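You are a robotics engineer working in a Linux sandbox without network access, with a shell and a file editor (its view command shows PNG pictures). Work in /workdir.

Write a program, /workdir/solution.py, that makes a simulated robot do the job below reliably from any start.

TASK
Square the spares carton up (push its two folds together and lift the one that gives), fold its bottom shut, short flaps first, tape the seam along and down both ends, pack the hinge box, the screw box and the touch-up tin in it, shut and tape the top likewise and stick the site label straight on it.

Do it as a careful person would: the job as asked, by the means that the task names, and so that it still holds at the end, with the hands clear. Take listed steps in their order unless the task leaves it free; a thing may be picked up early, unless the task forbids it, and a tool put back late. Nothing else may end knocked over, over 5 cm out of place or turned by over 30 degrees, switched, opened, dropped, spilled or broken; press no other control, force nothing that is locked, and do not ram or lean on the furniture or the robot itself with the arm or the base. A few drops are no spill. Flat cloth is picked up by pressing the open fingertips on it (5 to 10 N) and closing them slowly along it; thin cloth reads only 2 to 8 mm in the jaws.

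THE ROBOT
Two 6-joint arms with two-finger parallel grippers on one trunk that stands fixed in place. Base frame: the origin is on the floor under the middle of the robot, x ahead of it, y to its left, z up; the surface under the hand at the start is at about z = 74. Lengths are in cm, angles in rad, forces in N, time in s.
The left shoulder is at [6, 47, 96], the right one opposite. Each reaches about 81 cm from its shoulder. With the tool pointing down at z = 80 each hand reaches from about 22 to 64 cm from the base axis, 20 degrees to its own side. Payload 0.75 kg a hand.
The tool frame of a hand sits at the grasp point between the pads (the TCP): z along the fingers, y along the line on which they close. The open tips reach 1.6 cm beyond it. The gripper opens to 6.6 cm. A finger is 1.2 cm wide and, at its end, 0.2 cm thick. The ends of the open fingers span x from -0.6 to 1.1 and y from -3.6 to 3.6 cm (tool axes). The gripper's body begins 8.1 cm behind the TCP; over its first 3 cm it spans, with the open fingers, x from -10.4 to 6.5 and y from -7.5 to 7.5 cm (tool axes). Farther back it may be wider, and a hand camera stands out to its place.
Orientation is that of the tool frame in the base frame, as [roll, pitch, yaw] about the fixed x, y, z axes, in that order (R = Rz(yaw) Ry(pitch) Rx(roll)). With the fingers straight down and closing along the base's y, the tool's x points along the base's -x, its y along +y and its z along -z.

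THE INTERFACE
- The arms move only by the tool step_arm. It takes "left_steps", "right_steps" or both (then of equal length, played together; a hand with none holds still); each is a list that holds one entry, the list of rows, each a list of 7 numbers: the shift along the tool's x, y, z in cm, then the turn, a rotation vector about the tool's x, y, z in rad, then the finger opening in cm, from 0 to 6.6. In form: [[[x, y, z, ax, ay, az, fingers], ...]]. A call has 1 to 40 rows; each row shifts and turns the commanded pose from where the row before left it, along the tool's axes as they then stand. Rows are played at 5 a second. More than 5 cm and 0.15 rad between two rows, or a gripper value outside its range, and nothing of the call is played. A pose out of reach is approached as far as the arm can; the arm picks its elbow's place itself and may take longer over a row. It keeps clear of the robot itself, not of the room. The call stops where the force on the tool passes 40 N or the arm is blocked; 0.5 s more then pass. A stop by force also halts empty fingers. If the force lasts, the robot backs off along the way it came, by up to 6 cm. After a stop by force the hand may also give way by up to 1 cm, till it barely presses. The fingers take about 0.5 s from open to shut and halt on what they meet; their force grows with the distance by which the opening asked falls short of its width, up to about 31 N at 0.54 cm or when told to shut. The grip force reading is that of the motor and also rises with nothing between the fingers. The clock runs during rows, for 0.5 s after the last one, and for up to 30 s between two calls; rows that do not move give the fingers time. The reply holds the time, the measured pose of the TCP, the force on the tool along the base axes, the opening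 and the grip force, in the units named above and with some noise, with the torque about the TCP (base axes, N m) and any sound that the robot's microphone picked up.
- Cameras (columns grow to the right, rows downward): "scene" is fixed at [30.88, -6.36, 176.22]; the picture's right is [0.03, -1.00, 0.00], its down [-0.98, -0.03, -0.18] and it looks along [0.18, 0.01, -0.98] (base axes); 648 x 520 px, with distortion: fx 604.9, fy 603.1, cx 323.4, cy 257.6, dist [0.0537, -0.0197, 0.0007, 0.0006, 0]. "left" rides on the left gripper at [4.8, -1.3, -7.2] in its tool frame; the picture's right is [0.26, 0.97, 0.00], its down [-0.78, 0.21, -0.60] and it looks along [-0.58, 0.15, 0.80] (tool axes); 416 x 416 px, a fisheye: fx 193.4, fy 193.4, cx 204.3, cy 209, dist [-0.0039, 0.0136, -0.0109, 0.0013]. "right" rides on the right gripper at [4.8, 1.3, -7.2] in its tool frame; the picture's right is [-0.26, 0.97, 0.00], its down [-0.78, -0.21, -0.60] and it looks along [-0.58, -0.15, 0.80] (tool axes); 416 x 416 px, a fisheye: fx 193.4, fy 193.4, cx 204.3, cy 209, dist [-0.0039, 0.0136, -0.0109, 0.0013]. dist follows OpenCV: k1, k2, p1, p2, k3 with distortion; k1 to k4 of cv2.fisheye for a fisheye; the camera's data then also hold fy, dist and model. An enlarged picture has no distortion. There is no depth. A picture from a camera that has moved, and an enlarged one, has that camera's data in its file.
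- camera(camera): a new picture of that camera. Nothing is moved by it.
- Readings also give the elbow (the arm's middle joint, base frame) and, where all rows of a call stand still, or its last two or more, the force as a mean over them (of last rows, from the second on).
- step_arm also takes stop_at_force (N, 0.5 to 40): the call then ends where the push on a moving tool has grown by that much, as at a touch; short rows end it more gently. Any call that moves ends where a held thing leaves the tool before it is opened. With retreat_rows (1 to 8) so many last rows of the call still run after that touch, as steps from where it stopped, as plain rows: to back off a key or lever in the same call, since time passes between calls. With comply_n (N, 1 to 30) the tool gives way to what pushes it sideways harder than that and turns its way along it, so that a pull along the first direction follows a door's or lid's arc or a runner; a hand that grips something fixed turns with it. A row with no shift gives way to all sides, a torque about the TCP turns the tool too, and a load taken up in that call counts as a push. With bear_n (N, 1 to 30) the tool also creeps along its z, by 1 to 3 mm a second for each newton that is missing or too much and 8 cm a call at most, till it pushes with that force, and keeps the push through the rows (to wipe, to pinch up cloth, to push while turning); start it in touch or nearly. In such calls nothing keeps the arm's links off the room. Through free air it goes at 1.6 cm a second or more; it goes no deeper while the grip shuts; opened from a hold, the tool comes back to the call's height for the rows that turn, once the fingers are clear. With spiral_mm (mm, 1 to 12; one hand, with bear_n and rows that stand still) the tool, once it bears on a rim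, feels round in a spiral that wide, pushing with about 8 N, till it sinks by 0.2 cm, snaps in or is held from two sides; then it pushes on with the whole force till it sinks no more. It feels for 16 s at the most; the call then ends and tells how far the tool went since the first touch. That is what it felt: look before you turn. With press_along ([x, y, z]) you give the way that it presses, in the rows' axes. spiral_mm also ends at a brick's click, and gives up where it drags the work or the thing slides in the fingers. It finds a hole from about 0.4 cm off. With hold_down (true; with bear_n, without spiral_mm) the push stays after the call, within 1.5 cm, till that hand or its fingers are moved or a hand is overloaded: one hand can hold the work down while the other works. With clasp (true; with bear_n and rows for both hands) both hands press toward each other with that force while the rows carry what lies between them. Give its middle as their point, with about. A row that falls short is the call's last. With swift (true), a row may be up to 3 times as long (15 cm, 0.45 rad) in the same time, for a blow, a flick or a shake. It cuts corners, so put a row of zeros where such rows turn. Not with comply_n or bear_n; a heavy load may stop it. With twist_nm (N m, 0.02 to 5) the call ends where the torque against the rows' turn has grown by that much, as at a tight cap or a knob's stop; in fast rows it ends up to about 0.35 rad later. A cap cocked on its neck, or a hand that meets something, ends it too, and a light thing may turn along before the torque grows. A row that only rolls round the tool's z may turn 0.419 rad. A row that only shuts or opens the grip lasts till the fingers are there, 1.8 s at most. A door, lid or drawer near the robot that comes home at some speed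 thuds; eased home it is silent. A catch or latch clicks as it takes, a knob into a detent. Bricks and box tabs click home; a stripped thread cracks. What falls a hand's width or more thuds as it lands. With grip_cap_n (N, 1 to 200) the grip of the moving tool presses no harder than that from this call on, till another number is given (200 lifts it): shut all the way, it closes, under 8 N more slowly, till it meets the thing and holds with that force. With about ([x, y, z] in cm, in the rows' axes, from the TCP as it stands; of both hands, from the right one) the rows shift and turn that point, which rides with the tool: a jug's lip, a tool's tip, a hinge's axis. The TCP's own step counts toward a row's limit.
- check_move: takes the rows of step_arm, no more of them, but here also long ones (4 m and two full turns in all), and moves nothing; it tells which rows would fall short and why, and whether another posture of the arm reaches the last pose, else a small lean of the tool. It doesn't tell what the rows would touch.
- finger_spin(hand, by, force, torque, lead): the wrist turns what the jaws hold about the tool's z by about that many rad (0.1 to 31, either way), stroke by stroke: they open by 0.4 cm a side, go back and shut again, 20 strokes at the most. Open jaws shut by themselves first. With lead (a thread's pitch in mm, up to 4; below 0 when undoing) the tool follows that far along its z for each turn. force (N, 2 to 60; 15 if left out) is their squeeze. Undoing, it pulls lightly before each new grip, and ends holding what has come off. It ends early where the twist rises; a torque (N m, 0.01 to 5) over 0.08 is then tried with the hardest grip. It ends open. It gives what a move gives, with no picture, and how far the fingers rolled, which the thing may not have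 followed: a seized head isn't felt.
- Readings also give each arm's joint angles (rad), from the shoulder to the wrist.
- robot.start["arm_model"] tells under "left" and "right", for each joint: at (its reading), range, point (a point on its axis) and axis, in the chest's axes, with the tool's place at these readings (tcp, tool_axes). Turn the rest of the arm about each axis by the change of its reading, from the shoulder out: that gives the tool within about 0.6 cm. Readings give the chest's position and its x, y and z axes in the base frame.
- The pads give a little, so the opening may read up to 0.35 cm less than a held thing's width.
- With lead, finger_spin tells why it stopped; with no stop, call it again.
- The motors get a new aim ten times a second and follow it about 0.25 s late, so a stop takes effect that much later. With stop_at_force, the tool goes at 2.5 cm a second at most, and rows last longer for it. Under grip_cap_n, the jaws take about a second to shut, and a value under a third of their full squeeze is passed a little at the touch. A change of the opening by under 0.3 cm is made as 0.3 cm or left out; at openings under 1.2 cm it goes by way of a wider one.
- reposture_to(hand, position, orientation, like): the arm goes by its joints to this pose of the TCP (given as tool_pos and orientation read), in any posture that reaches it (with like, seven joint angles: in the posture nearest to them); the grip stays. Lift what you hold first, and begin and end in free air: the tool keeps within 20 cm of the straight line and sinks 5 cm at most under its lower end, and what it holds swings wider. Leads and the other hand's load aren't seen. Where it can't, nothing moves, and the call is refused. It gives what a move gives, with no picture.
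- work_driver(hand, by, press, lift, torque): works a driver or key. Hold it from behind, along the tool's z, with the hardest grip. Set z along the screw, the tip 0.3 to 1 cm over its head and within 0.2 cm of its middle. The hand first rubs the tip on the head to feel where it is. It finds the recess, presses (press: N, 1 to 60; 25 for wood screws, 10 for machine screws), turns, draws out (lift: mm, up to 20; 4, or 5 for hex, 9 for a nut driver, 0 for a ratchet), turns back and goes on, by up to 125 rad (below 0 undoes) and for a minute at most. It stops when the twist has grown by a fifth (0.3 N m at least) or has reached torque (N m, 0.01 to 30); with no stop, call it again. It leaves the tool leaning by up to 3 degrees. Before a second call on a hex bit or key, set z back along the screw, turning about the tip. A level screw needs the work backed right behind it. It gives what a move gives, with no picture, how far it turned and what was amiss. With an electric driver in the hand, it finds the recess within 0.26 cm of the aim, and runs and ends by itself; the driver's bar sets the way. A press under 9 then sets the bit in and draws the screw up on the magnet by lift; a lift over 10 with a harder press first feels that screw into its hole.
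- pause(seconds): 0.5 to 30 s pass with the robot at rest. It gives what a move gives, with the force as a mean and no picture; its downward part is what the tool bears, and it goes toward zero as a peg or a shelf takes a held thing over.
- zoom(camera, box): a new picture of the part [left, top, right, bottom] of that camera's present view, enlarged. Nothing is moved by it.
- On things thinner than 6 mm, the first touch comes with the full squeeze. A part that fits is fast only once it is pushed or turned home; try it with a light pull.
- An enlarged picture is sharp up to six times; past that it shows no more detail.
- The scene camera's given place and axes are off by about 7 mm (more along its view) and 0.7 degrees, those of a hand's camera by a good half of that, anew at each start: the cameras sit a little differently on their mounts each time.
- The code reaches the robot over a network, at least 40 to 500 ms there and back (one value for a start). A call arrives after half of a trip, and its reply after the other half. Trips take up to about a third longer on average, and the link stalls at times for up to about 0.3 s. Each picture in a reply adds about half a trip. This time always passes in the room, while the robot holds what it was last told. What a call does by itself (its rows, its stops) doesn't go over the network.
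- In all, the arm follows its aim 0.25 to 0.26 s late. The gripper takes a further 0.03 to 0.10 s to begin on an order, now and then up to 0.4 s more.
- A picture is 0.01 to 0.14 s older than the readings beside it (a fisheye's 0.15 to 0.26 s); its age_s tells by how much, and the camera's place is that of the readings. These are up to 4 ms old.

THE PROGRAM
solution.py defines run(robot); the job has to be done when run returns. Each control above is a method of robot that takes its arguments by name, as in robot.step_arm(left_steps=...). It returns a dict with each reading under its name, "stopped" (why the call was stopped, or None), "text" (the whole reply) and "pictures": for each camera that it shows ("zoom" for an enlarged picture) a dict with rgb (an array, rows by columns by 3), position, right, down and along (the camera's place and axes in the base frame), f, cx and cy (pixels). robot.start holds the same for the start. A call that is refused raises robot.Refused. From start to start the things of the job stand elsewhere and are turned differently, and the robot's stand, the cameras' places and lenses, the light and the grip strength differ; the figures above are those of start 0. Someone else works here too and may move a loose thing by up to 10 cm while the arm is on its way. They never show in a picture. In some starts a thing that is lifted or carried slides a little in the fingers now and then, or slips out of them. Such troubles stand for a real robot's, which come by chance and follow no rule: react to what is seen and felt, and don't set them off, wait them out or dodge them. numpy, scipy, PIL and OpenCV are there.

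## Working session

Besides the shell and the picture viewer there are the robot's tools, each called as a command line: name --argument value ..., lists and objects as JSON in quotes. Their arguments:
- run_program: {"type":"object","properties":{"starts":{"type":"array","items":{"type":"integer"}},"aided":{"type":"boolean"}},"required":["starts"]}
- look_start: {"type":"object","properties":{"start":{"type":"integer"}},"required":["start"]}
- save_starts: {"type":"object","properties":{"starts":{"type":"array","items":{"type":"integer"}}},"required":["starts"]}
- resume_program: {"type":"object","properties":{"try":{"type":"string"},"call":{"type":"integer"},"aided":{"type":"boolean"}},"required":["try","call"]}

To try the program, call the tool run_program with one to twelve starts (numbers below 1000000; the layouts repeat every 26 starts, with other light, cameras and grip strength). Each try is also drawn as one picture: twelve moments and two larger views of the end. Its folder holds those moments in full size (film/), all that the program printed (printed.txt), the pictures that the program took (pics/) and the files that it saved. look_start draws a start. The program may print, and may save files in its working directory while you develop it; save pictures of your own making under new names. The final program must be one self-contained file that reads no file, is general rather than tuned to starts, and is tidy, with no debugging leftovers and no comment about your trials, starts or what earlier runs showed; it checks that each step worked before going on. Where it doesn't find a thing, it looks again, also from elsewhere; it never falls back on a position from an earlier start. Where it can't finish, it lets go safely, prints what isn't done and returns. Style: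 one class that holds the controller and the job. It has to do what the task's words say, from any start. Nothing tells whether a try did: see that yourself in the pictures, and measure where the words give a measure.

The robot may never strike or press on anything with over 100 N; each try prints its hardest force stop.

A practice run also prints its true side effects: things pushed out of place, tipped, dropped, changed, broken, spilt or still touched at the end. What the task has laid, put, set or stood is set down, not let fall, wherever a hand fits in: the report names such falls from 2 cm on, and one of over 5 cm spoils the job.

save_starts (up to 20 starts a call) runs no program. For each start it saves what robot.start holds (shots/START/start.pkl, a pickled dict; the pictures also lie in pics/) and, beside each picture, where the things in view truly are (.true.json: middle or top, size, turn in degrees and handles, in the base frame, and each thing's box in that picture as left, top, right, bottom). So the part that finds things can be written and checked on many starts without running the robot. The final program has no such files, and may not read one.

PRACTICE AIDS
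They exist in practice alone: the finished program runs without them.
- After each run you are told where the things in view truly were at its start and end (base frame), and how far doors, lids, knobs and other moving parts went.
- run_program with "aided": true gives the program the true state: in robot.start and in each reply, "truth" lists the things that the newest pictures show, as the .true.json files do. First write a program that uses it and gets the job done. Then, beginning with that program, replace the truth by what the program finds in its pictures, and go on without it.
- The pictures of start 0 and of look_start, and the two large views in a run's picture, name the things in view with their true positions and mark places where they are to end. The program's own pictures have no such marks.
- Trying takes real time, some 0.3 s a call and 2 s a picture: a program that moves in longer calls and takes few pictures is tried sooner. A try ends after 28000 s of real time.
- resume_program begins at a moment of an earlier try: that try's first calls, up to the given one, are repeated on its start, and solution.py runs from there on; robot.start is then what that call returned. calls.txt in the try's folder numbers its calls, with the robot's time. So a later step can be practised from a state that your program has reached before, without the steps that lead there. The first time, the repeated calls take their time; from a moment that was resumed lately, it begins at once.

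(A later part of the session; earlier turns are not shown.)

View /workdir/runs/105_start109/film.png

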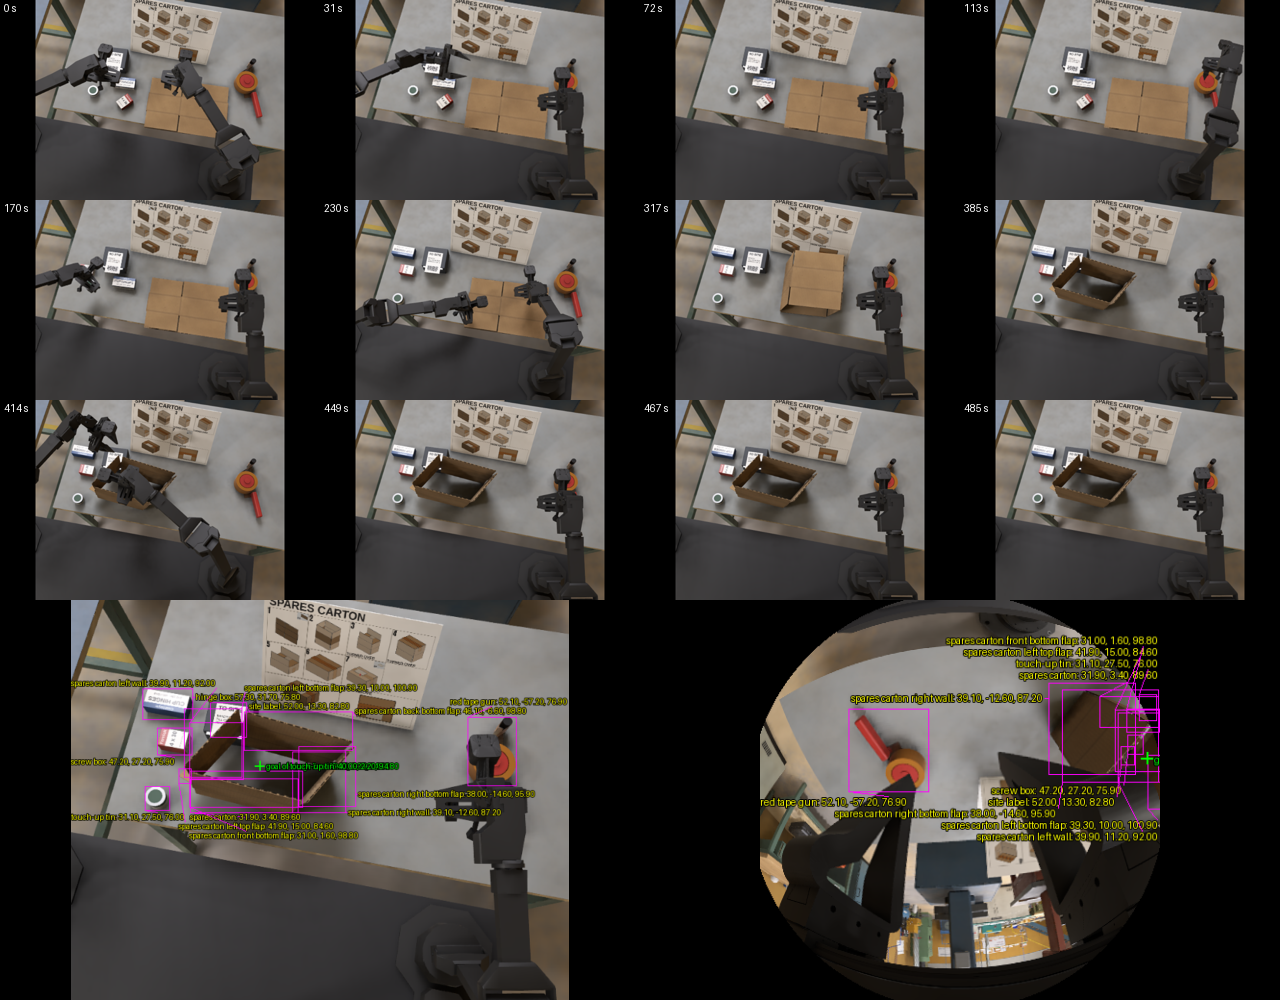

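View /workdir/runs/105_start123/film.png

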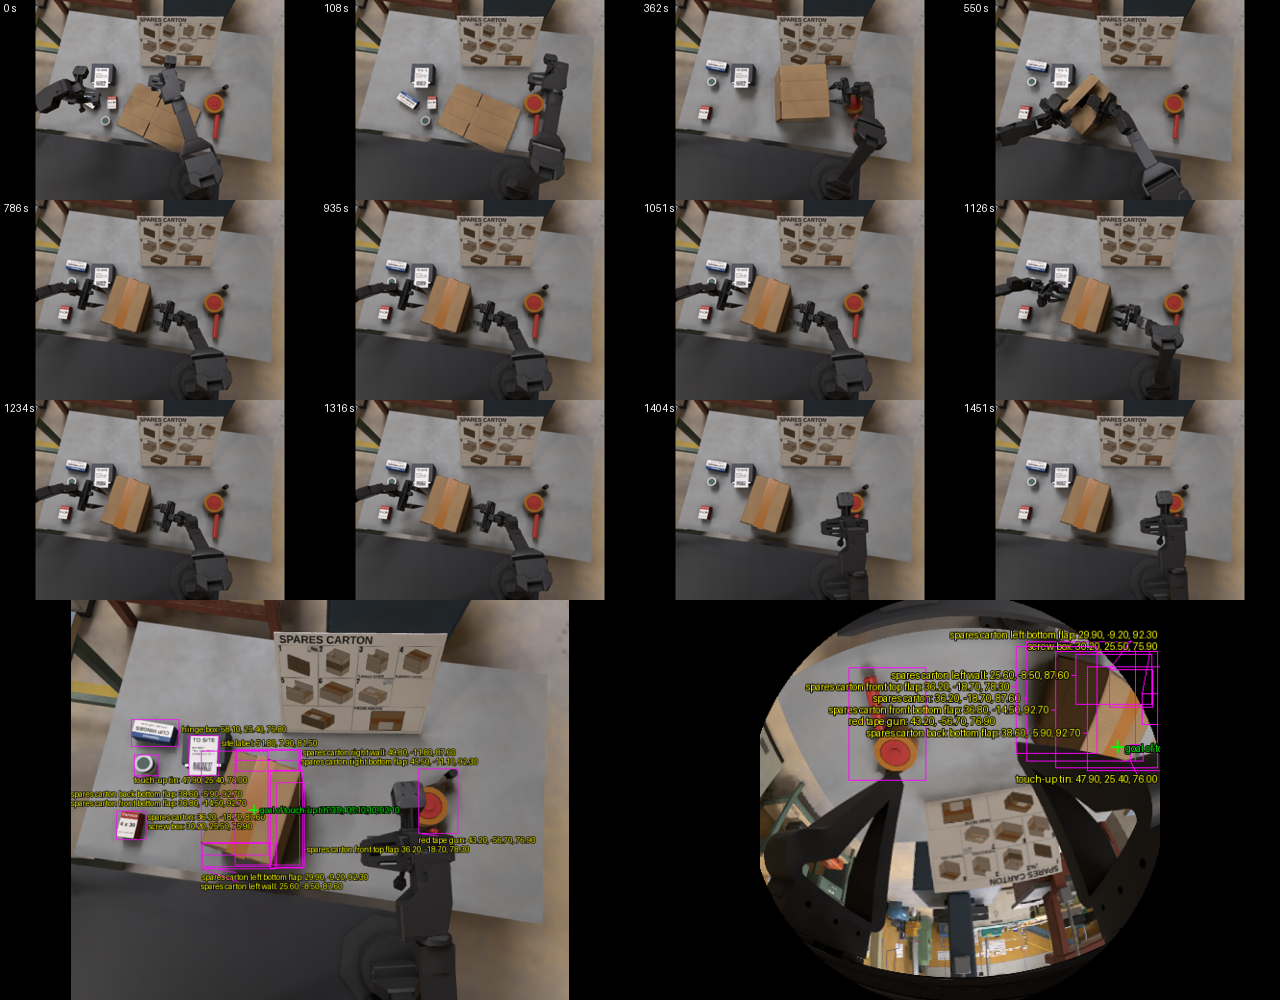

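```bash
cd /workdir/src; cat 25_scripts.py
```

```text
# ---------------------------------------------------------------- the moves
#
# A script is a list of steps. A step holds the arguments of Packer.move. With 'free' its hand finds its own way
# to the pose; 'passes' gives points that the work passes through, 'rests' those on which it comes to stand.
# 'settle' names hands that are then in free air, 'feel' those on the table, 'holding' those with card in their jaws;
# 'rolls' is the way in which the gun lays tape, 'load' what the hand carries from this step on.

REMARKS = ('passes', 'rests', 'holding', 'rolls', 'settle', 'feel', 'load')
BLADE = np.array([0, -3.3, 1.6])  # the end of a pad of the open hand
ROLLER = np.array([14.1, -5.2, 3.1])
GUN_BALLS = np.array([(3.65, 0.9, 2.9, 6), (10.5, -2.5, 2.9, 2.9), (14.1, -5.2, 1.5, 1.4), (14.1, -5.2, 4.7, 1.4), (-13.5, -1.75, 2.8, 1.9)])
LABEL_LOAD = dict(NO_LOAD, balls=np.array([(x, -0.27 * z, z, 1.8) for z in (5, 10) for x in (-2.5, 2.5, 2 + z / 2)]))
LABEL_START = np.array([4.1, -4.2, 0])  # over which point of the lid the label's near edge hangs at first
ROLLS = (72, -72, 62, -62, 50, -50)  # how far the gun may be rolled before it is lifted
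TWISTS = (0, 5, -5, 10, -10, 15, -15)  # and how far it may be turned on the table
DRAGS = [({'left': (left, 9.5, 0.9), 'right': (right, -17, 1.3)}, lean) for lean in (15, 28, 40) for right in (6, -2) for left in (-11, -6, 0)]
NEAR_GUN = ('plate', 'carton', 'leaflet')
DEEPEST = {'inverted': 135, 'upright': 127}  # how far the short flaps can be bent in
RESTING = {state: 0.56 * (angle - 9.5) for state, angle in DEEPEST.items()}  # and where they spring back to
TAILS = {'inverted': 5.2, 'upright': 4.0}  # how far down the near end the tape gun's roller goes
NEAR = {'inverted': 14, 'upright': 24}  # the gun's usual slope there
TAPING = {'heel': (0, -4, -8, -12), 'near': range(3, 34, 3),
          'far': sorted(itertools.product(range(115, 166, 5), (0, 4, 8)), key=lambda style: 2 * style[1] - style[0])}
PLACES = {'hinge box': (-6.7, -17), 'screw box': (6.7, 17), 'tin': (0, 0)}  # where along the seam each is packed, and the hand's roll there
DRIFT = {'inverted': np.array([0.3, -1, 3.5]), 'upright': np.zeros(3)}  # how the carton gives way while its long flaps are folded
PITCH = 26  # the lean at which the hand's cameras fit between the long flaps
FLAP_OF = {'left': 0, 'right': 1}  # the short flap next to each hand while the seam runs across


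def both(make, *values):
    """The poses of both hands for each of the values."""
    return {hand: [make(hand, value) for value in values] for hand in HANDS}


def unloaded(*hands):
    return {hand: np.zeros(3) for hand in hands}


def opened(width, hands=HANDS):
    return {hand: width for hand in hands}


def pinching(frame, along, out, lean, side=1):
    """The hand with a flap between its pads, leaning along the crease."""
    return frame @ pose([along, 0, out], axes(-Z * cos(lean) - X * sin(lean), side * X))


def nudging(rim, i, angle, along=0, lean=45, swing=0, out=6.3):
    """The hand with its fingertips on the outside of a flap; as that turns, they roll from one corner on to the other."""
    R = wall(rim, i)[:3, :3] @ Rz(swing) @ axes(Y * sin(lean) - Z * cos(lean), -Y)
    corner = 0.6 * np.clip((angle + lean - 90) / 20, -1, 1)
    return tip_at(app(flap(rim, i, angle), [along + corner * sin(swing), -0.2, out - corner * cos(swing)]), R, (corner, 0, 1.6))


def at_fold(spot, hand, across, up, lean, corner=-0.6):
    """The hand beside the lying carton, leaning away from it, with a corner of its fingertips at this place."""
    inward = -SIDE[hand] * Y
    return placed(spot) @ tip_at([-1.5, across, up], axes(inward * sin(lean) - Z * cos(lean), inward), (corner, 0, 1.6))


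def leaning(hand, point, lean):
    """The hand with its fingertips on a point, leaning towards its shoulder."""
    away = unit((point - shoulder(hand)) * [1, 1, 0])
    return tip_at(point, axes(away * sin(lean) - Z * cos(lean), -away), (0.6, 0, 1.6))


def flat_points(spot):
    return hull(lying([*spot[:3], 2]), 8.6, -18.8, 2)


def dragging(start, end, places, lean=15):
    """Presses on these places of the flat carton and draws it along; it takes both hands to turn it. Leaning, the left one reaches farther."""
    def point(hand, spot):
        return app(placed(spot), places[hand])

    def pressing(hand, spot, up=0):
        return leaning(hand, point(hand, spot) + up * Z, lean if hand == 'left' else 10)
    way = np.linspace(start, end, 4)
    pull = {hand: 3 * np.tanh((point(hand, end) - point(hand, start)) / 6) for hand in places}
    return [*({hand: pressing(hand, start, 5), 'jaws': {hand: 0}, 'free': True} for hand in places),
            dict({hand: [pressing(hand, start)] * 2 for hand in places}, push=dict.fromkeys(places, [0 * Z, -12 * Z]), speed=6),
            dict({hand: [pressing(hand, spot) for spot in way[1:]] for hand in places}, push={hand: pull[hand] - 12 * Z for hand in places}, speed=6,
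                 passes=np.vstack([flat_points(spot) for spot in way[1:]]), rests=np.array([point(hand, spot) - 4 * X for hand in places for spot in way])),
            dict({hand: [pressing(hand, end, up) for up in (0, 5)] for hand in places}, push=unloaded(*places))]


def blade(spot, across, up, lean=18):
    """The right hand with the end of one pad at this place by the lying carton's right fold; its other finger is over the carton."""
    return placed(spot) @ tip_at([-1.5, across, up], axes(Y * sin(lean) - Z * cos(lean), -X), BLADE)


def arc(spot, angle, radius=16.8):
    """That pad at the right fold, as the wall under it stands at this angle. On a steep wall it lies outside, and the other finger on top."""
    steep = ramp(angle, 45, 78)
    _, across, up = Rx(-angle) @ [0, steep * np.interp(angle, (78, 135), (0.35, 1.05)) - radius, -0.4 * steep]
    return blade(spot, across - 12, up + 0.4, np.interp(angle, (10, 45, 78), (18, 20, 8.7)))


def swinging(spot, angles, forces=(5,), brace=(0, 0), **more):
    """Swings the right fold through these angles, bearing along its wall with these forces; the left hand pushes against that and down."""
    R = Rz(spot[2])
    pushes = [R @ Rx(-angle) @ (0, force, 2.5) for angle, force in zip(angles, itertools.cycle(forces))]
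    return dict(right=[arc(spot, angle) for angle in angles], push={'right': pushes, 'left': -R @ (0, *brace)}, speed=6) | more


def squeezing(spot, height):
    """Feels for the table and pushes the flat carton's folds together, each at the height of its crease; that of the right one is given."""
    def hands(hand, up):
        return at_fold(spot, hand, 13.6, up, 20) if hand == 'left' else blade(spot, -30.7, up)
    across = Rz(spot[2])[:, 1]
    return [dict(left=hands('left', 6), jaws={'left': 4}, free=True), dict(right=hands('right', 6), jaws={'right': 6.6}, free=True),
            dict(both(hands, 1), speed=8, settle=HANDS),
            dict(both(hands, 0), push=dict.fromkeys(HANDS, -12 * Z), speed=3, wait=1, feel=HANDS),
            dict(right=blade(spot, -29.8, height + 0.9), push=unloaded('right'), speed=4),
            dict(right=blade(spot, -29.6, height + 0.2), speed=3, settle=['right']),
            dict(right=[blade(spot, -29.5, height), blade(spot, -28.5, height)], speed=2, steady=True, passes=flat_points(spot)),
            dict(push={'left': -12 * Z - 9 * across, 'right': 16 * across}, wait=1)]


def levering(spot):
    """Lifts the right fold while it is still pushed."""
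    return [swinging(spot, (9, 16, 25, 35), (15, 12, 8, 5), (7, 12), speed=3)]


def lowering(spot):
    """Lays the lifted fold down again."""
    return [swinging(spot, (24, 13, 4), brace=(3, 8)),
            dict(push=unloaded(*HANDS)),
            dict(left=[at_fold(spot, 'left', 14.5, up, 20) for up in (1, 7)], right=[blade(spot, -31, up) for up in (2, 7)])]


def propping(spot):
    """Takes hold of a carton that has sunk back halfway."""
    return [dict(left=at_fold(spot, 'left', 14.5, 6, 20), jaws={'left': 4}, free=True), dict(right=arc(spot, spot[3], 21), jaws={'right': 6.6}, free=True),
            dict(left=at_fold(spot, 'left', 13.4, 0, 20), right=arc(spot, spot[3], 18), speed=5, settle=['right']),
            swinging(spot, [spot[3] - 1.5], (9,), (6, 8), speed=3)]


def beside(spot, aside):
    return np.r_[app(placed(spot), -aside * Y)[:2], spot[2:]]


def raising(start, aside):
    """Swings the right fold up and far beyond square, as the card springs back; to have room for that, the carton is pushed aside meanwhile."""
    spot = beside(start, aside)
    return [swinging(start, [max(45, start[3])], brace=(5, 0), left=at_fold(start, 'left', 13.4, 0.1, 20)),
            swinging(spot, [56], brace=(7, 0), left=at_fold(spot, 'left', 13.1, 0, 40)),
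            swinging(spot, (66, 78, 90), (5, 6, 10), (3, 8)),
            swinging(spot, [90], [10]),
            dict(left=[at_fold(spot, 'left', 15, 1, 40), at_fold(spot, 'left', 30, 19, 30)]),
            swinging(spot, (100, 110, 120, 128, 136), (10, 8, 6, 5, 4), passes=hull(lying([*spot[:3], 135]), 8.6, -18.8, 135)),
            swinging(spot, (126, 115, 104, 92, 82), [3]),
            dict(right=[arc(spot, 80, 17.5), arc(spot, 74, 24)], push=unloaded('right'), speed=8)]


def shoving(start, end):
    """Pushes the lying carton across with the spread fingers of one hand."""
    hand = 'right' if end[1] > start[1] else 'left'

    def against(spot, away=0):
        return at_fold(spot, hand, -14.3 - away, 7.5, 50, 0.6) if hand == 'right' else at_fold(spot, hand, 11.7 + away, 3, 40, 0.6)
    return [{hand: against(start, 3), 'jaws': {hand: 6}, 'free': True}, {hand: [against(start), against(end), against(end, 3)], 'speed': 7}]


def standing_up(spot, turn, end):
    """Pinches the short bottom flaps of the lying carton and stands it on its top flaps; turn is where it turns (x, y, lift)."""
    def hands(hand, rim, angle, out=6, lean=38):
        return pinching(flap(rim, FLAP_OF[hand], angle, 93), 2.5 * SIDE[hand], out, -lean * SIDE[hand], SIDE[hand])

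    def first(hand, away):
        place = app(flap(lying(spot), FLAP_OF[hand], 0, spot[3]), [2.5 * SIDE[hand], 0, 6])
        return back(pose(place, hands(hand, square, 0)[:3, :3]), away) @ pose(R=Ry(2.5 * away))

    def turned(angle):
        x, y, yaw = np.array([turn[0], turn[1], end[2] - 90]) + max(0, 1 - angle / 45) * (middle - [turn[0], turn[1], end[2] - 90])
        height = TABLE + 2 + 13.7 * sin(angle) + 8.9 * cos(angle) + turn[2] * sin(angle)
        return pose([x, y, height], Rz(yaw) @ Ry(angle)) @ pose(-5.1 * X, np.column_stack([Y, -Z, -X]))

    middle = np.r_[app(lying(spot), -5.1 * Z)[:2], spot[2]]
    square, down = lying([*middle, 90]), placed(end, RIM['inverted'] + 0.1)
    way = [turned(angle) for angle in range(10, 91, 10)] + [shifted(down, 1.2 * Z)]
    return [dict(left=first('left', 6), jaws={'left': 3.5}, free=True), dict(right=first('right', 6), jaws={'right': 3.5}, free=True),
            dict(both(first, 0), speed=6),
            dict(jaws=opened(0), wait=3, grip_cap_n=200, holding=HANDS),
            dict(both(lambda hand, rim: hands(hand, rim, -10), turned(0)), speed=5),
            dict(both(lambda hand, rim: hands(hand, rim, -20), *way), speed=10, passes=np.vstack([hull(rim, 8.6, -18.8, 84) for rim in way])),
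            dict(both(lambda hand, angle: hands(hand, down, angle), -20, -5), speed=4, rests=footprint(end)),
            dict(jaws=opened(4), wait=3),
            dict(both(lambda hand, out: hands(hand, down, -5, out, 22), 11.5))]


def gripping(spot):
    """What the hands have to do to stand the carton up from this spot, wherever it is to be turned."""
    steps = standing_up(np.r_[spot[:3], 76], (37, spot[1] / 2, 0), (38, spot[1] / 2, 90))
    return [*steps[:5], {hand: steps[5][hand][:4] for hand in HANDS}]


def squaring(spot, aside):
    """All that is done to the carton where it lies, and a centimetre's play for the left hand, which works at full stretch."""
    aside = max(0, aside)
    return [dict(left=at_fold(spot, 'left', 12.6, -0.5, 20), free=True), *squeezing(spot, 1), *levering(spot),
            *raising(np.r_[spot, 35], aside), *shoving(beside(spot, aside + 0.01), spot), *gripping(spot)]


def creasing(state, spot):
    """Bends both short flaps in so far that they stay nearly shut; it takes the pads' grip to keep the tube from shearing."""
    def hands(hand, angle):
        side, pitch = SIDE[hand], np.interp(angle, (70, 115), (0, 19))
        R = wall(rim, FLAP_OF[hand], spot[3])[:3, :3] @ Rx(np.interp(angle, (0, 90), (12, 20)))
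        return tip_at(app(flap(rim, FLAP_OF[hand], angle, spot[3]), [-0.074 * side * pitch, -0.2, 6.8]),
                      R @ axes(-side * X * sin(pitch) - Z * cos(pitch), side * X), (0, 2 * side, 1.6))

    def bending(angles):
        return {hand: [flap(rim, FLAP_OF[hand], angle)[:3, 1] * np.interp(angle, (first, 20, 135), (0, 3, 8)) for angle in angles] for hand in HANDS}
    rim, first = placed(spot, RIM[state]), min(5, *np.r_[spot, 0, 0][4:6]) - 13
    down, up = np.linspace(first, DEEPEST[state], 11), np.linspace(DEEPEST[state] - 15, 50, 5)
    return [dict(left=back(hands('left', first), 6), jaws={'left': 4}, free=True), dict(right=back(hands('right', first), 6), jaws={'right': 4}, free=True),
            dict(both(hands, *down), push=bending(down), speed=10),
            dict(both(hands, *up), push=bending([70, 20, first]), speed=10),
            dict(both(lambda hand, away: back(hands(hand, 50), away), 7))]


def carrying(state, start, end, splay=0):
    """Moves the carton by its upright long flaps, which are first bent outward by the splay."""
    def hands(hand, spot, up=0.0, away=0, angle=0):
        return back(pinching(flap(placed(spot, RIM[state] + up), 2 + (hand == 'left'), angle), 4, 6.5, 35 if hand == 'left' else 10), away)
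    way, bottom = np.linspace(start[:3], end[:3], 5), TABLE - RIM[state]
    return [dict(left=hands('left', start, 0, 6), jaws={'left': 4}, free=True), dict(right=hands('right', start, 0, 6), jaws={'right': 4}, free=True),
            dict(both(hands, start), speed=8),
            dict(jaws=opened(0), wait=3, grip_cap_n=200, holding=HANDS),
            dict(both(lambda hand, angle: hands(hand, start, angle=angle), -splay, 0), speed=8),
            dict(both(lambda hand, spot: hands(hand, spot, 1.2), *way), speed=10,
                 passes=np.vstack([hull(placed(spot, RIM[state]), 8.6, bottom) for spot in way[1:]])),
            dict(both(lambda hand, spot: hands(hand, spot, 0.1), end), speed=4, rests=footprint(end)),
            dict(jaws=opened(3.5), wait=3),
            dict(both(lambda hand, away: hands(hand, end, 0, away), 6))]


def tucking(rim, rest):
    """The right hand's spread fingers hold both short flaps down while the left hand folds the left long flap over them."""
    def pinch(angle):
        return pinching(flap(rim, 3, angle), 9.5, 6.3, 65)

    def wedge(up, across=-2, lean=12):
        return rim @ tip_at([0, across, up], axes(-Z * cos(lean) - Y * sin(lean), Y))
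< truncated lines 247-258 >
...)], push={'left': -2.5 * Z}, speed=6),
            dict(left=[pinch(angle) for angle in (55, 40)], push=unloaded('left'), speed=6),
            dict(jaws={'left': 3}, wait=3),
            dict(left=back(pinch(40), 6))]


def closing(rim, lean=45, swing=15):
    """Folds both long flaps down and leaves the left hand's spread fingers holding them; lean and swing are the right hand's."""
    def left(*angles):
        return [nudging(rim, 3, angle, swing=35) for angle in angles]

    def right(*angles):
        return [nudging(rim, 2, angle, 1, lean, swing) for angle in angles]

    def backing(away):
        return shifted(nudging(rim, 2, 0, 1, lean, swing, -1.8), away * across)

    def straddle(angle):
        return tip_at(app(flap(rim, 3, angle), [5, -0.3, 6.3]) + 2.45 * across, rim[:3, :3] @ axes(-X - Z, -Z), (0.6, 0, 1.6))
    across = rim[:3, 1]
    return [dict(left=left(-5)[0], jaws={'left': 0}, free=True), dict(right=backing(3), jaws={'right': 0}, free=True),
            dict(left=left(15, 30, 45, 60, 75, 90), right=[backing(1), backing(0)], speed=6),
            dict(push={'left': -22 * Z}),
            dict(right=[backing(1.5), *right(-12, 3)], speed=8),
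            dict(right=right(20, 35, 50, 65, 80, 90), speed=6,
                 push={'right': [-a * across - b * Z for a, b in ((6, 2), (6, 4), (5, 6), (3, 8), (1, 9), (0, 18))],
                       'left': [a * across - 22 * Z for a in (3, 3, 3, 2, 0, 0)]}),
            dict(left=left(75, 60, 35, 15), push=unloaded('left'), speed=8),
            dict(left=[shifted(left(15)[0], 4 * Z), shifted(straddle(30), 6 * Z), straddle(30)], jaws={'left': 4.6}),
            dict(left=[straddle(angle) for angle in (50, 65, 80, 90)], speed=6,
                 push={'left': [a * across - b * Z for a, b in ((1, 1), (2, 4), (1, 8), (0, 12))]}),
            dict(right=back(right(90)[0], 8), push={'right': 0 * Z, 'left': -26 * Z})]


def taping(state, spot, grip, far=(141, 0), near=27, heel=0, prised=0, aside=0):
    """Rolls the gun up the far end, along the seam and down the near end, and tips its blade into the tape; the left hand keeps the carton still.

    Far (with a swing that brings the wrist nearer) and near are the gun's slopes at the ends, heel is its tilt on the lid. Unless it lies
    well back at the ends, the push prises the jaws open; prised is how far that has turned it in them.
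    """
    def roller(along, up, slope, tilt=0):
        R = Rz(np.interp(along, (-11, -5), (-far[1], 0))) @ Rx(tilt) @ axes(Y, -X * cos(slope) - Z * sin(slope))
        return rim @ tip_at([along, aside, up], R, ROLLER) @ grip

    def far_end(along, depth, less=0):
        roll_on_table = 118 + 5 * (RIM[state] - TABLE - depth)
        return roller(along, 0.29 * prised - depth, min(far[0], roll_on_table) - less)

    def lid(along, up, slope):
        return roller(along, up, slope, heel * ramp(along, -11, -3)) @ pose(R=Rz(prised))

    def near_end(along, depth):
        slope = max(-10, near - 3.2 * (TAILS[state] - depth))
        return roller(along, -depth, slope, np.clip(1.3 * (slope - 15), 0, 16))

    def lifted(*poses):
        return dict(right=poses, push=unloaded('right'), speed=6)

    def pressed(force, way, poses):
        return [dict(right=T, push={'right': rim[:3, :3] @ force}, speed=5, rolls=rim[:3, :3] @ way) for T in poses]

    def seam(first, last):
        return pressed(-8 * Z, X, [lid(min(along + 0.8, 1.15 * along + 1.8, 11.6), 1.3, 79 - along) for along in range(first, last + 1, 2)])
    rim, tail = placed(spot, RIM[state]), TAILS[state]
    hold = nudging(rim, 3, 90, 3, 43, 25, 3.1)
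    return [dict(right=far_end(-16, 5, 12), free=True, load=gun_load(grip)),
            dict(lifted(far_end(-14.4, 4.7, 3)), settle=['right']),
            *pressed(7 * X, Z, [far_end(-13.6, depth) for depth in (4.5, 2.2, 0.4)]),
            lifted(far_end(-13.9, 0.4, 2), far_end(-14, -2.2, 14), lid(-12.4, 2.5, 105), lid(-11.2, 2.4, 90)),
            *seam(-11, -3),
            dict(push=unloaded('left')),
            dict(left=back(hold, 5), jaws={'left': 0}, free=True), dict(left=hold, speed=8),
            dict(push={'left': -19 * Z}),
            *seam(-1, 11),
            dict(lifted(lid(11.8, 1.9, 67), roller(14.4, 2, 35), near_end(14.6, 1.1)), push={'right': 0 * Z, 'left': -24 * Z}),
            *pressed(-7 * X, -Z, [near_end(13.6, depth) for depth in np.linspace(1.3, tail, 3)]),
            dict(right=[near_end(13.6, tail), roller(13.6, -tail, 62)], push={'right': -2 * rim[:3, 0]}, speed=8),
            lifted(roller(18, -3, 58), roller(19, 9, 62)),
            dict(push=unloaded('left')), dict(left=back(hold, 5))]


def retracing(before, step, gain):
    """Rolls over the last stretch of the tape again, so much harder and a little farther."""
    T, force = step['right'], step['push']['right']
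    start = before['right'] if 'rolls' in before else T
    return [dict(push=unloaded('right')),
            dict(right=[shifted(start, -0.5 * unit(force)), start, shifted(T, 0.5 * step['rolls'])], push={'right': np.outer((0, gain, gain), force)}, speed=5)]


def gun_grip(turn=0):
    """The hand on the gun's handle, close to the roll, in the gun's frame."""
    return pose(HANDLE, Rz(turn) @ Rx(180))


def tipped(spot, roll, up=0):
    """The gun rolled on to its edge and drawn within reach. Lifted flat, it would swing nose down between the pads."""
    way = (shoulder('right') - placed(spot)[:3, 3]) * [1, 1, 0]
    step = abs(sin(roll)) * (6.1 * Z + max(0, norm(way) - 44) * unit(way)) + up * Z
    return shifted(placed(spot) @ pose((HANDLE - Rx(roll) @ HANDLE) * Y, Rx(roll)), step)


def fetching(spot, turn, roll):
    """The right hand takes the gun, rolls it on to its edge and lifts it."""
    grip = gun_grip(turn)
    return [dict(right=tipped(spot, 0, 10) @ grip, jaws={'right': 5.5}, free=True), dict(right=tipped(spot, 0, 6) @ grip, speed=8, settle=['right']),
            dict(right=tipped(spot, 0) @ grip, speed=8, stop_at_force=18),
            dict(jaws={'right': 0}, wait=3, grip_cap_n=200),
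            dict(right=[tipped(spot, share * roll) @ grip for share in (0.25, 0.5, 0.75, 1)] + [tipped(spot, roll, 8) @ grip], speed=8, load=gun_load(grip))]


def returning(spot, grip, roll):
    """Lays the gun down where it was."""
    up = max(0, HANDLE[2] - grip[2, 3])
    return [dict(right=tipped(spot, roll, 8) @ grip, free=True),
            dict(right=[tipped(spot, share * roll, up + 0.3) @ grip for share in (1, 0.75, 0.5, 0.25, 0)], speed=8),
            dict(right=tipped(spot, 0, up) @ grip, load=NO_LOAD),
            dict(jaws={'right': 3.8}, wait=3),
            dict(right=tipped(spot, 0, 10) @ grip)]


def gun_load(grip):
    held = inv(grip)
    return {'balls': carried(held, GUN_BALLS), 'point': app(held, ROLLER), 'weight': 3.5, 'middle': app(held, [2, 0, 2.9]), 'dip': 0.4}


def taking(name, spot, hold, draw, tilt):
    """The left hand takes one of the goods with this hold and lifts it, after drawing it aside. Tilted, it reaches farther."""
    T = placed(spot, TABLE + abs(tilt) / 30) @ hold @ pose(tilt / 64 * Y, Rx(tilt))
    box = np.array(list(itertools.product(np.linspace(-0.5, 0.5, 5), (-0.5, 0.5), (0.5, 1)))) * GOODS[name]
    return [dict(left=shifted(T, 9 * Z), jaws={'left': 6.6}, free=True), dict(left=shifted(T, 4.5 * Z), speed=8, settle=['left']),
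            dict(left=T, speed=8, stop_at_force=18),
            dict(jaws={'left': 0}, wait=6, grip_cap_n=15),
            dict(left=[shifted(T, draw + 0.6 * Z), shifted(T, draw + 8 * Z)], speed=10, passes=app(placed(spot), box) + draw + 2 * Z)]


def goods_hold(along, turn, pitch):
    return pose(R=Rz(turn)) @ pose([along, 0, 2.4], axes(X * sin(pitch) - Z * cos(pitch), -X))


def goods_load(name, hold):
    length, width, height = GOODS[name]
    balls = np.array([(x, 0, height / 2, 0.58 * width) for x in np.linspace(width - length, length - width, 3) / 2])
    return dict(NO_LOAD, balls=carried(inv(hold), balls), weight=1.5)


def setting_down(way, width):
    """The left hand lowers what it holds through these poses, lets go and goes back the same way."""
    return [dict(left=way[0], free=True), dict(left=way[1:-1], speed=10), dict(left=way[-1], speed=4),
            dict(left=way[-1], jaws={'left': width + 1.1}, wait=3, load=NO_LOAD),
            dict(left=[back(way[-1], 3), *way[-3::-1]], speed=10)]


def parking(name, spot, hold):
    return setting_down([placed(spot, TABLE + up) @ hold for up in (8, 5, 2, 0.15)], GOODS[name][1])


def packing(name, spot, height=2.4):
    """Lowers one of the goods, held at this height over its bottom, between the upright flaps."""
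    def hand(share, up):
        along, roll = np.multiply(PLACES[name], share)
        place = [along, np.interp(up, (2, 6, 12, 20), (-2.2, -2.5, -2.7, -1.6)), up + height * cos(roll) + GOODS[name][1] / 2 * abs(sin(roll))]
        return placed(spot, TABLE + 1) @ pose(place, Ry(-roll) @ Rz(-90) @ axes(X * sin(PITCH) - Z * cos(PITCH), -X))
    return setting_down([hand(0, 20), hand(0.3, 12), hand(0.9, 6), hand(1, 2), hand(1, 0)], GOODS[name][1])


def drawing(start, end):
    """The right hand presses on the lid of the taped carton and draws it along."""
    def hand(spot, up):
        return placed(spot, RIM['upright']) @ tip_at([0, -1.5, up], axes(-Z * cos(12) - Y * sin(12), Y), (0.6, 0, 1.6))
    return [dict(right=hand(start, 4), jaws={'right': 6.6}, free=True),
            dict(right=[hand(start, 0)] * 2, push={'right': [0 * Z, -18 * Z]}, speed=6),
            dict(right=hand(end, 0), speed=5, passes=hull(placed(end), 10.4, 0), rests=footprint(end) - 2 * X),
            dict(right=[hand(end, up) for up in (0, 5)], push=unloaded('right'))]


def label_grip(turn=-15):
    """The left hand on the end of the label, turned by so much, in a frame at that end with x away from the label."""
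    return pose(R=Rz(180) @ Ry(20 / cos(turn))) @ tip_at(1.6 * X, Rz(turn) @ axes(X, Y))


def peeling(spot, grip):
    """The left hand takes the label by the end that overhangs its feeder and draws it off."""
    def hand(away, up, short=0):
        return back(placed(spot, LABEL_HEIGHT) @ pose([-6.05 - away, 0, 0.55 + up], Rz(180)) @ grip, short)
    return [dict(left=hand(0, 0, 7), jaws={'left': 2.6}, free=True), dict(left=hand(0, 0, 2), speed=5, settle=['left']), dict(left=hand(0, 0), speed=4),
            dict(jaws={'left': 0}, wait=3, grip_cap_n=200),
            dict(left=[hand(2, 0.3), hand(5, 0.8), hand(9, 2), hand(12, 5)], speed=6),
            dict(left=hand(12, 14), speed=8, load=LABEL_LOAD)]


def clasping(hand, pivot, roll, slope, away=0.0, twist=0):
    """The hand against a long wall of the shut carton, which is rolled about the line between the hands."""
    inward = SIDE[hand] * Y
    R = Ry(twist) @ axes(inward * cos(slope) - Z * sin(slope), Z)
    return pivot @ pose(R=Ry(roll)) @ tip_at(-inward * (8.9 + away + 0.6 * abs(sin(slope))), R)


def sliding(start, end):
    """Slides the shut, inverted carton along, lightly clasped between both hands."""
    def hands(hand, spot, away=0, up=0):
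        pivot = placed(spot, RIM['inverted'] - 6 + up) @ pose(X)
        return clasping(hand, pivot, *((np.clip(180 - spot[2], 0, 25), 42) if hand == 'left' else (0, 32)), away)
    way = np.linspace(start[:3], end[:3], 3)
    return [dict(left=hands('left', start, 3), jaws={'left': 5.5}, free=True), dict(right=hands('right', start, 3), jaws={'right': 5.5}, free=True),
            dict(both(hands, start), speed=5),
            dict(push={hand: 6 * SIDE[hand] * Rz(start[2])[:, 1] for hand in HANDS}),
            dict(both(lambda hand, spot: hands(hand, spot, up=0.6), *way), speed=5, passes=hull(placed(end), 18.8, 0), rests=footprint(end)),
            dict(both(hands, end), push=unloaded(*HANDS)),
            dict(both(lambda hand, away: hands(hand, end, away), 3))]


def flipping(start, end):
    """Clasps the inverted carton by its long walls, at its centre of mass, and turns it over in the air.

    The hands are crossed, so that all four fingertips bear and the carton cannot swing between two of them.
    """
    def hands(hand, frame, roll=0, away=0):
        twist = -45 * SIDE[hand]
        return clasping(hand, frame, roll, 8 * cos(roll + twist), away, twist)
    pivot, high, rolls = placed(start, RIM['inverted'] - 6.5), placed(end, 94), range(0, 181, 15)
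    swept = [hull(high @ pose(R=Ry(roll)) @ pose(6.5 * Z), 0, -18.8) for roll in rolls[::2]]
    return [dict(left=hands('left', pivot, 0, 2.5), jaws={'left': 5.5}, free=True), dict(right=hands('right', pivot, 0, 2.5), jaws={'right': 5.5}, free=True),
            dict(both(hands, pivot), speed=5),
            dict(push={hand: 11 * SIDE[hand] * pivot[:3, 1] for hand in HANDS}),
            dict(both(hands, shifted(pivot, 3.3 * Z)), speed=8),
            dict(both(lambda hand, roll: hands(hand, high, roll), *rolls), speed=10, passes=np.vstack(swept)),
            dict(both(lambda hand, height: hands(hand, placed(end, height), 180), 84, 80.7), speed=6,
                 rests=footprint(end), passes=hull(placed(end), 19, 0)),
            dict(push=unloaded(*HANDS)),
            dict(both(lambda hand, away: hands(hand, placed(end, 82), 180, away), 3), speed=6)]


def on_label(rim, along, across, up=0.0):
    """The right hand with its fingertips on the label."""
    return rim @ tip_at([along, LABEL_START[1] + across, up], axes(-Z * cos(33) - Y * sin(33), Y), (0.6, 0, 1.6))


def dabbing(rim, places):
    """Presses on the label at each of these places and stays on the last; rubbing would drag the carton along."""
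    marks = [(*place, *mark) for place in places for mark in ((1.2, 0), (0, 0), (0, 12), (0, 12), (0, 0), (1.2, 0))][:-2]
    return dict(right=[on_label(rim, *mark[:3]) for mark in marks], push={'right': [-mark[3] * Z for mark in marks]}, speed=7)


def labelling(rim, grip):
    """Lays the label on the lid, far end first, and lets go while the right hand holds it down."""
    def lay(along, up):
        return rim @ pose(LABEL_START + [along, 0, up]) @ grip
    return [dict(left=lay(0, 11), free=True), dict(left=lay(0, 7.8), speed=6),
            dict(left=[lay(0, 5.5), lay(1, 3.5), lay(1.6, 1.2)], speed=4),
            dict(right=on_label(rim, -3.8, 0, 5), jaws={'right': 1.7}, free=True), dabbing(rim, [(-3.8, 0), (0, 0)]),
            dict(left=lay(1.6, 1.8), jaws={'left': 1.4}, wait=2, load=NO_LOAD),
            dict(left=lay(5, 1.8), speed=2), dict(left=[lay(7, 3), lay(9, 8)], speed=6),
            dict(right=[on_label(rim, 0, 0, up) for up in (0, 3)], push=unloaded('right'), speed=7)]


def smoothing(rim):
    """Presses the rest of the label down."""
    places = [(3.8, 0), (3.8, 2.5), (0, 2.5), (-3.8, 2.5), (-3.8, -2.5), (0, -2.5), (3.8, -2.5)]
    return [dict(right=on_label(rim, 0, 0, 3), jaws={'right': 1.7}, free=True), dabbing(rim, places),
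            dict(right=[on_label(rim, *places[-1], up) for up in (0, 8)], push=unloaded('right'), speed=8)]
```

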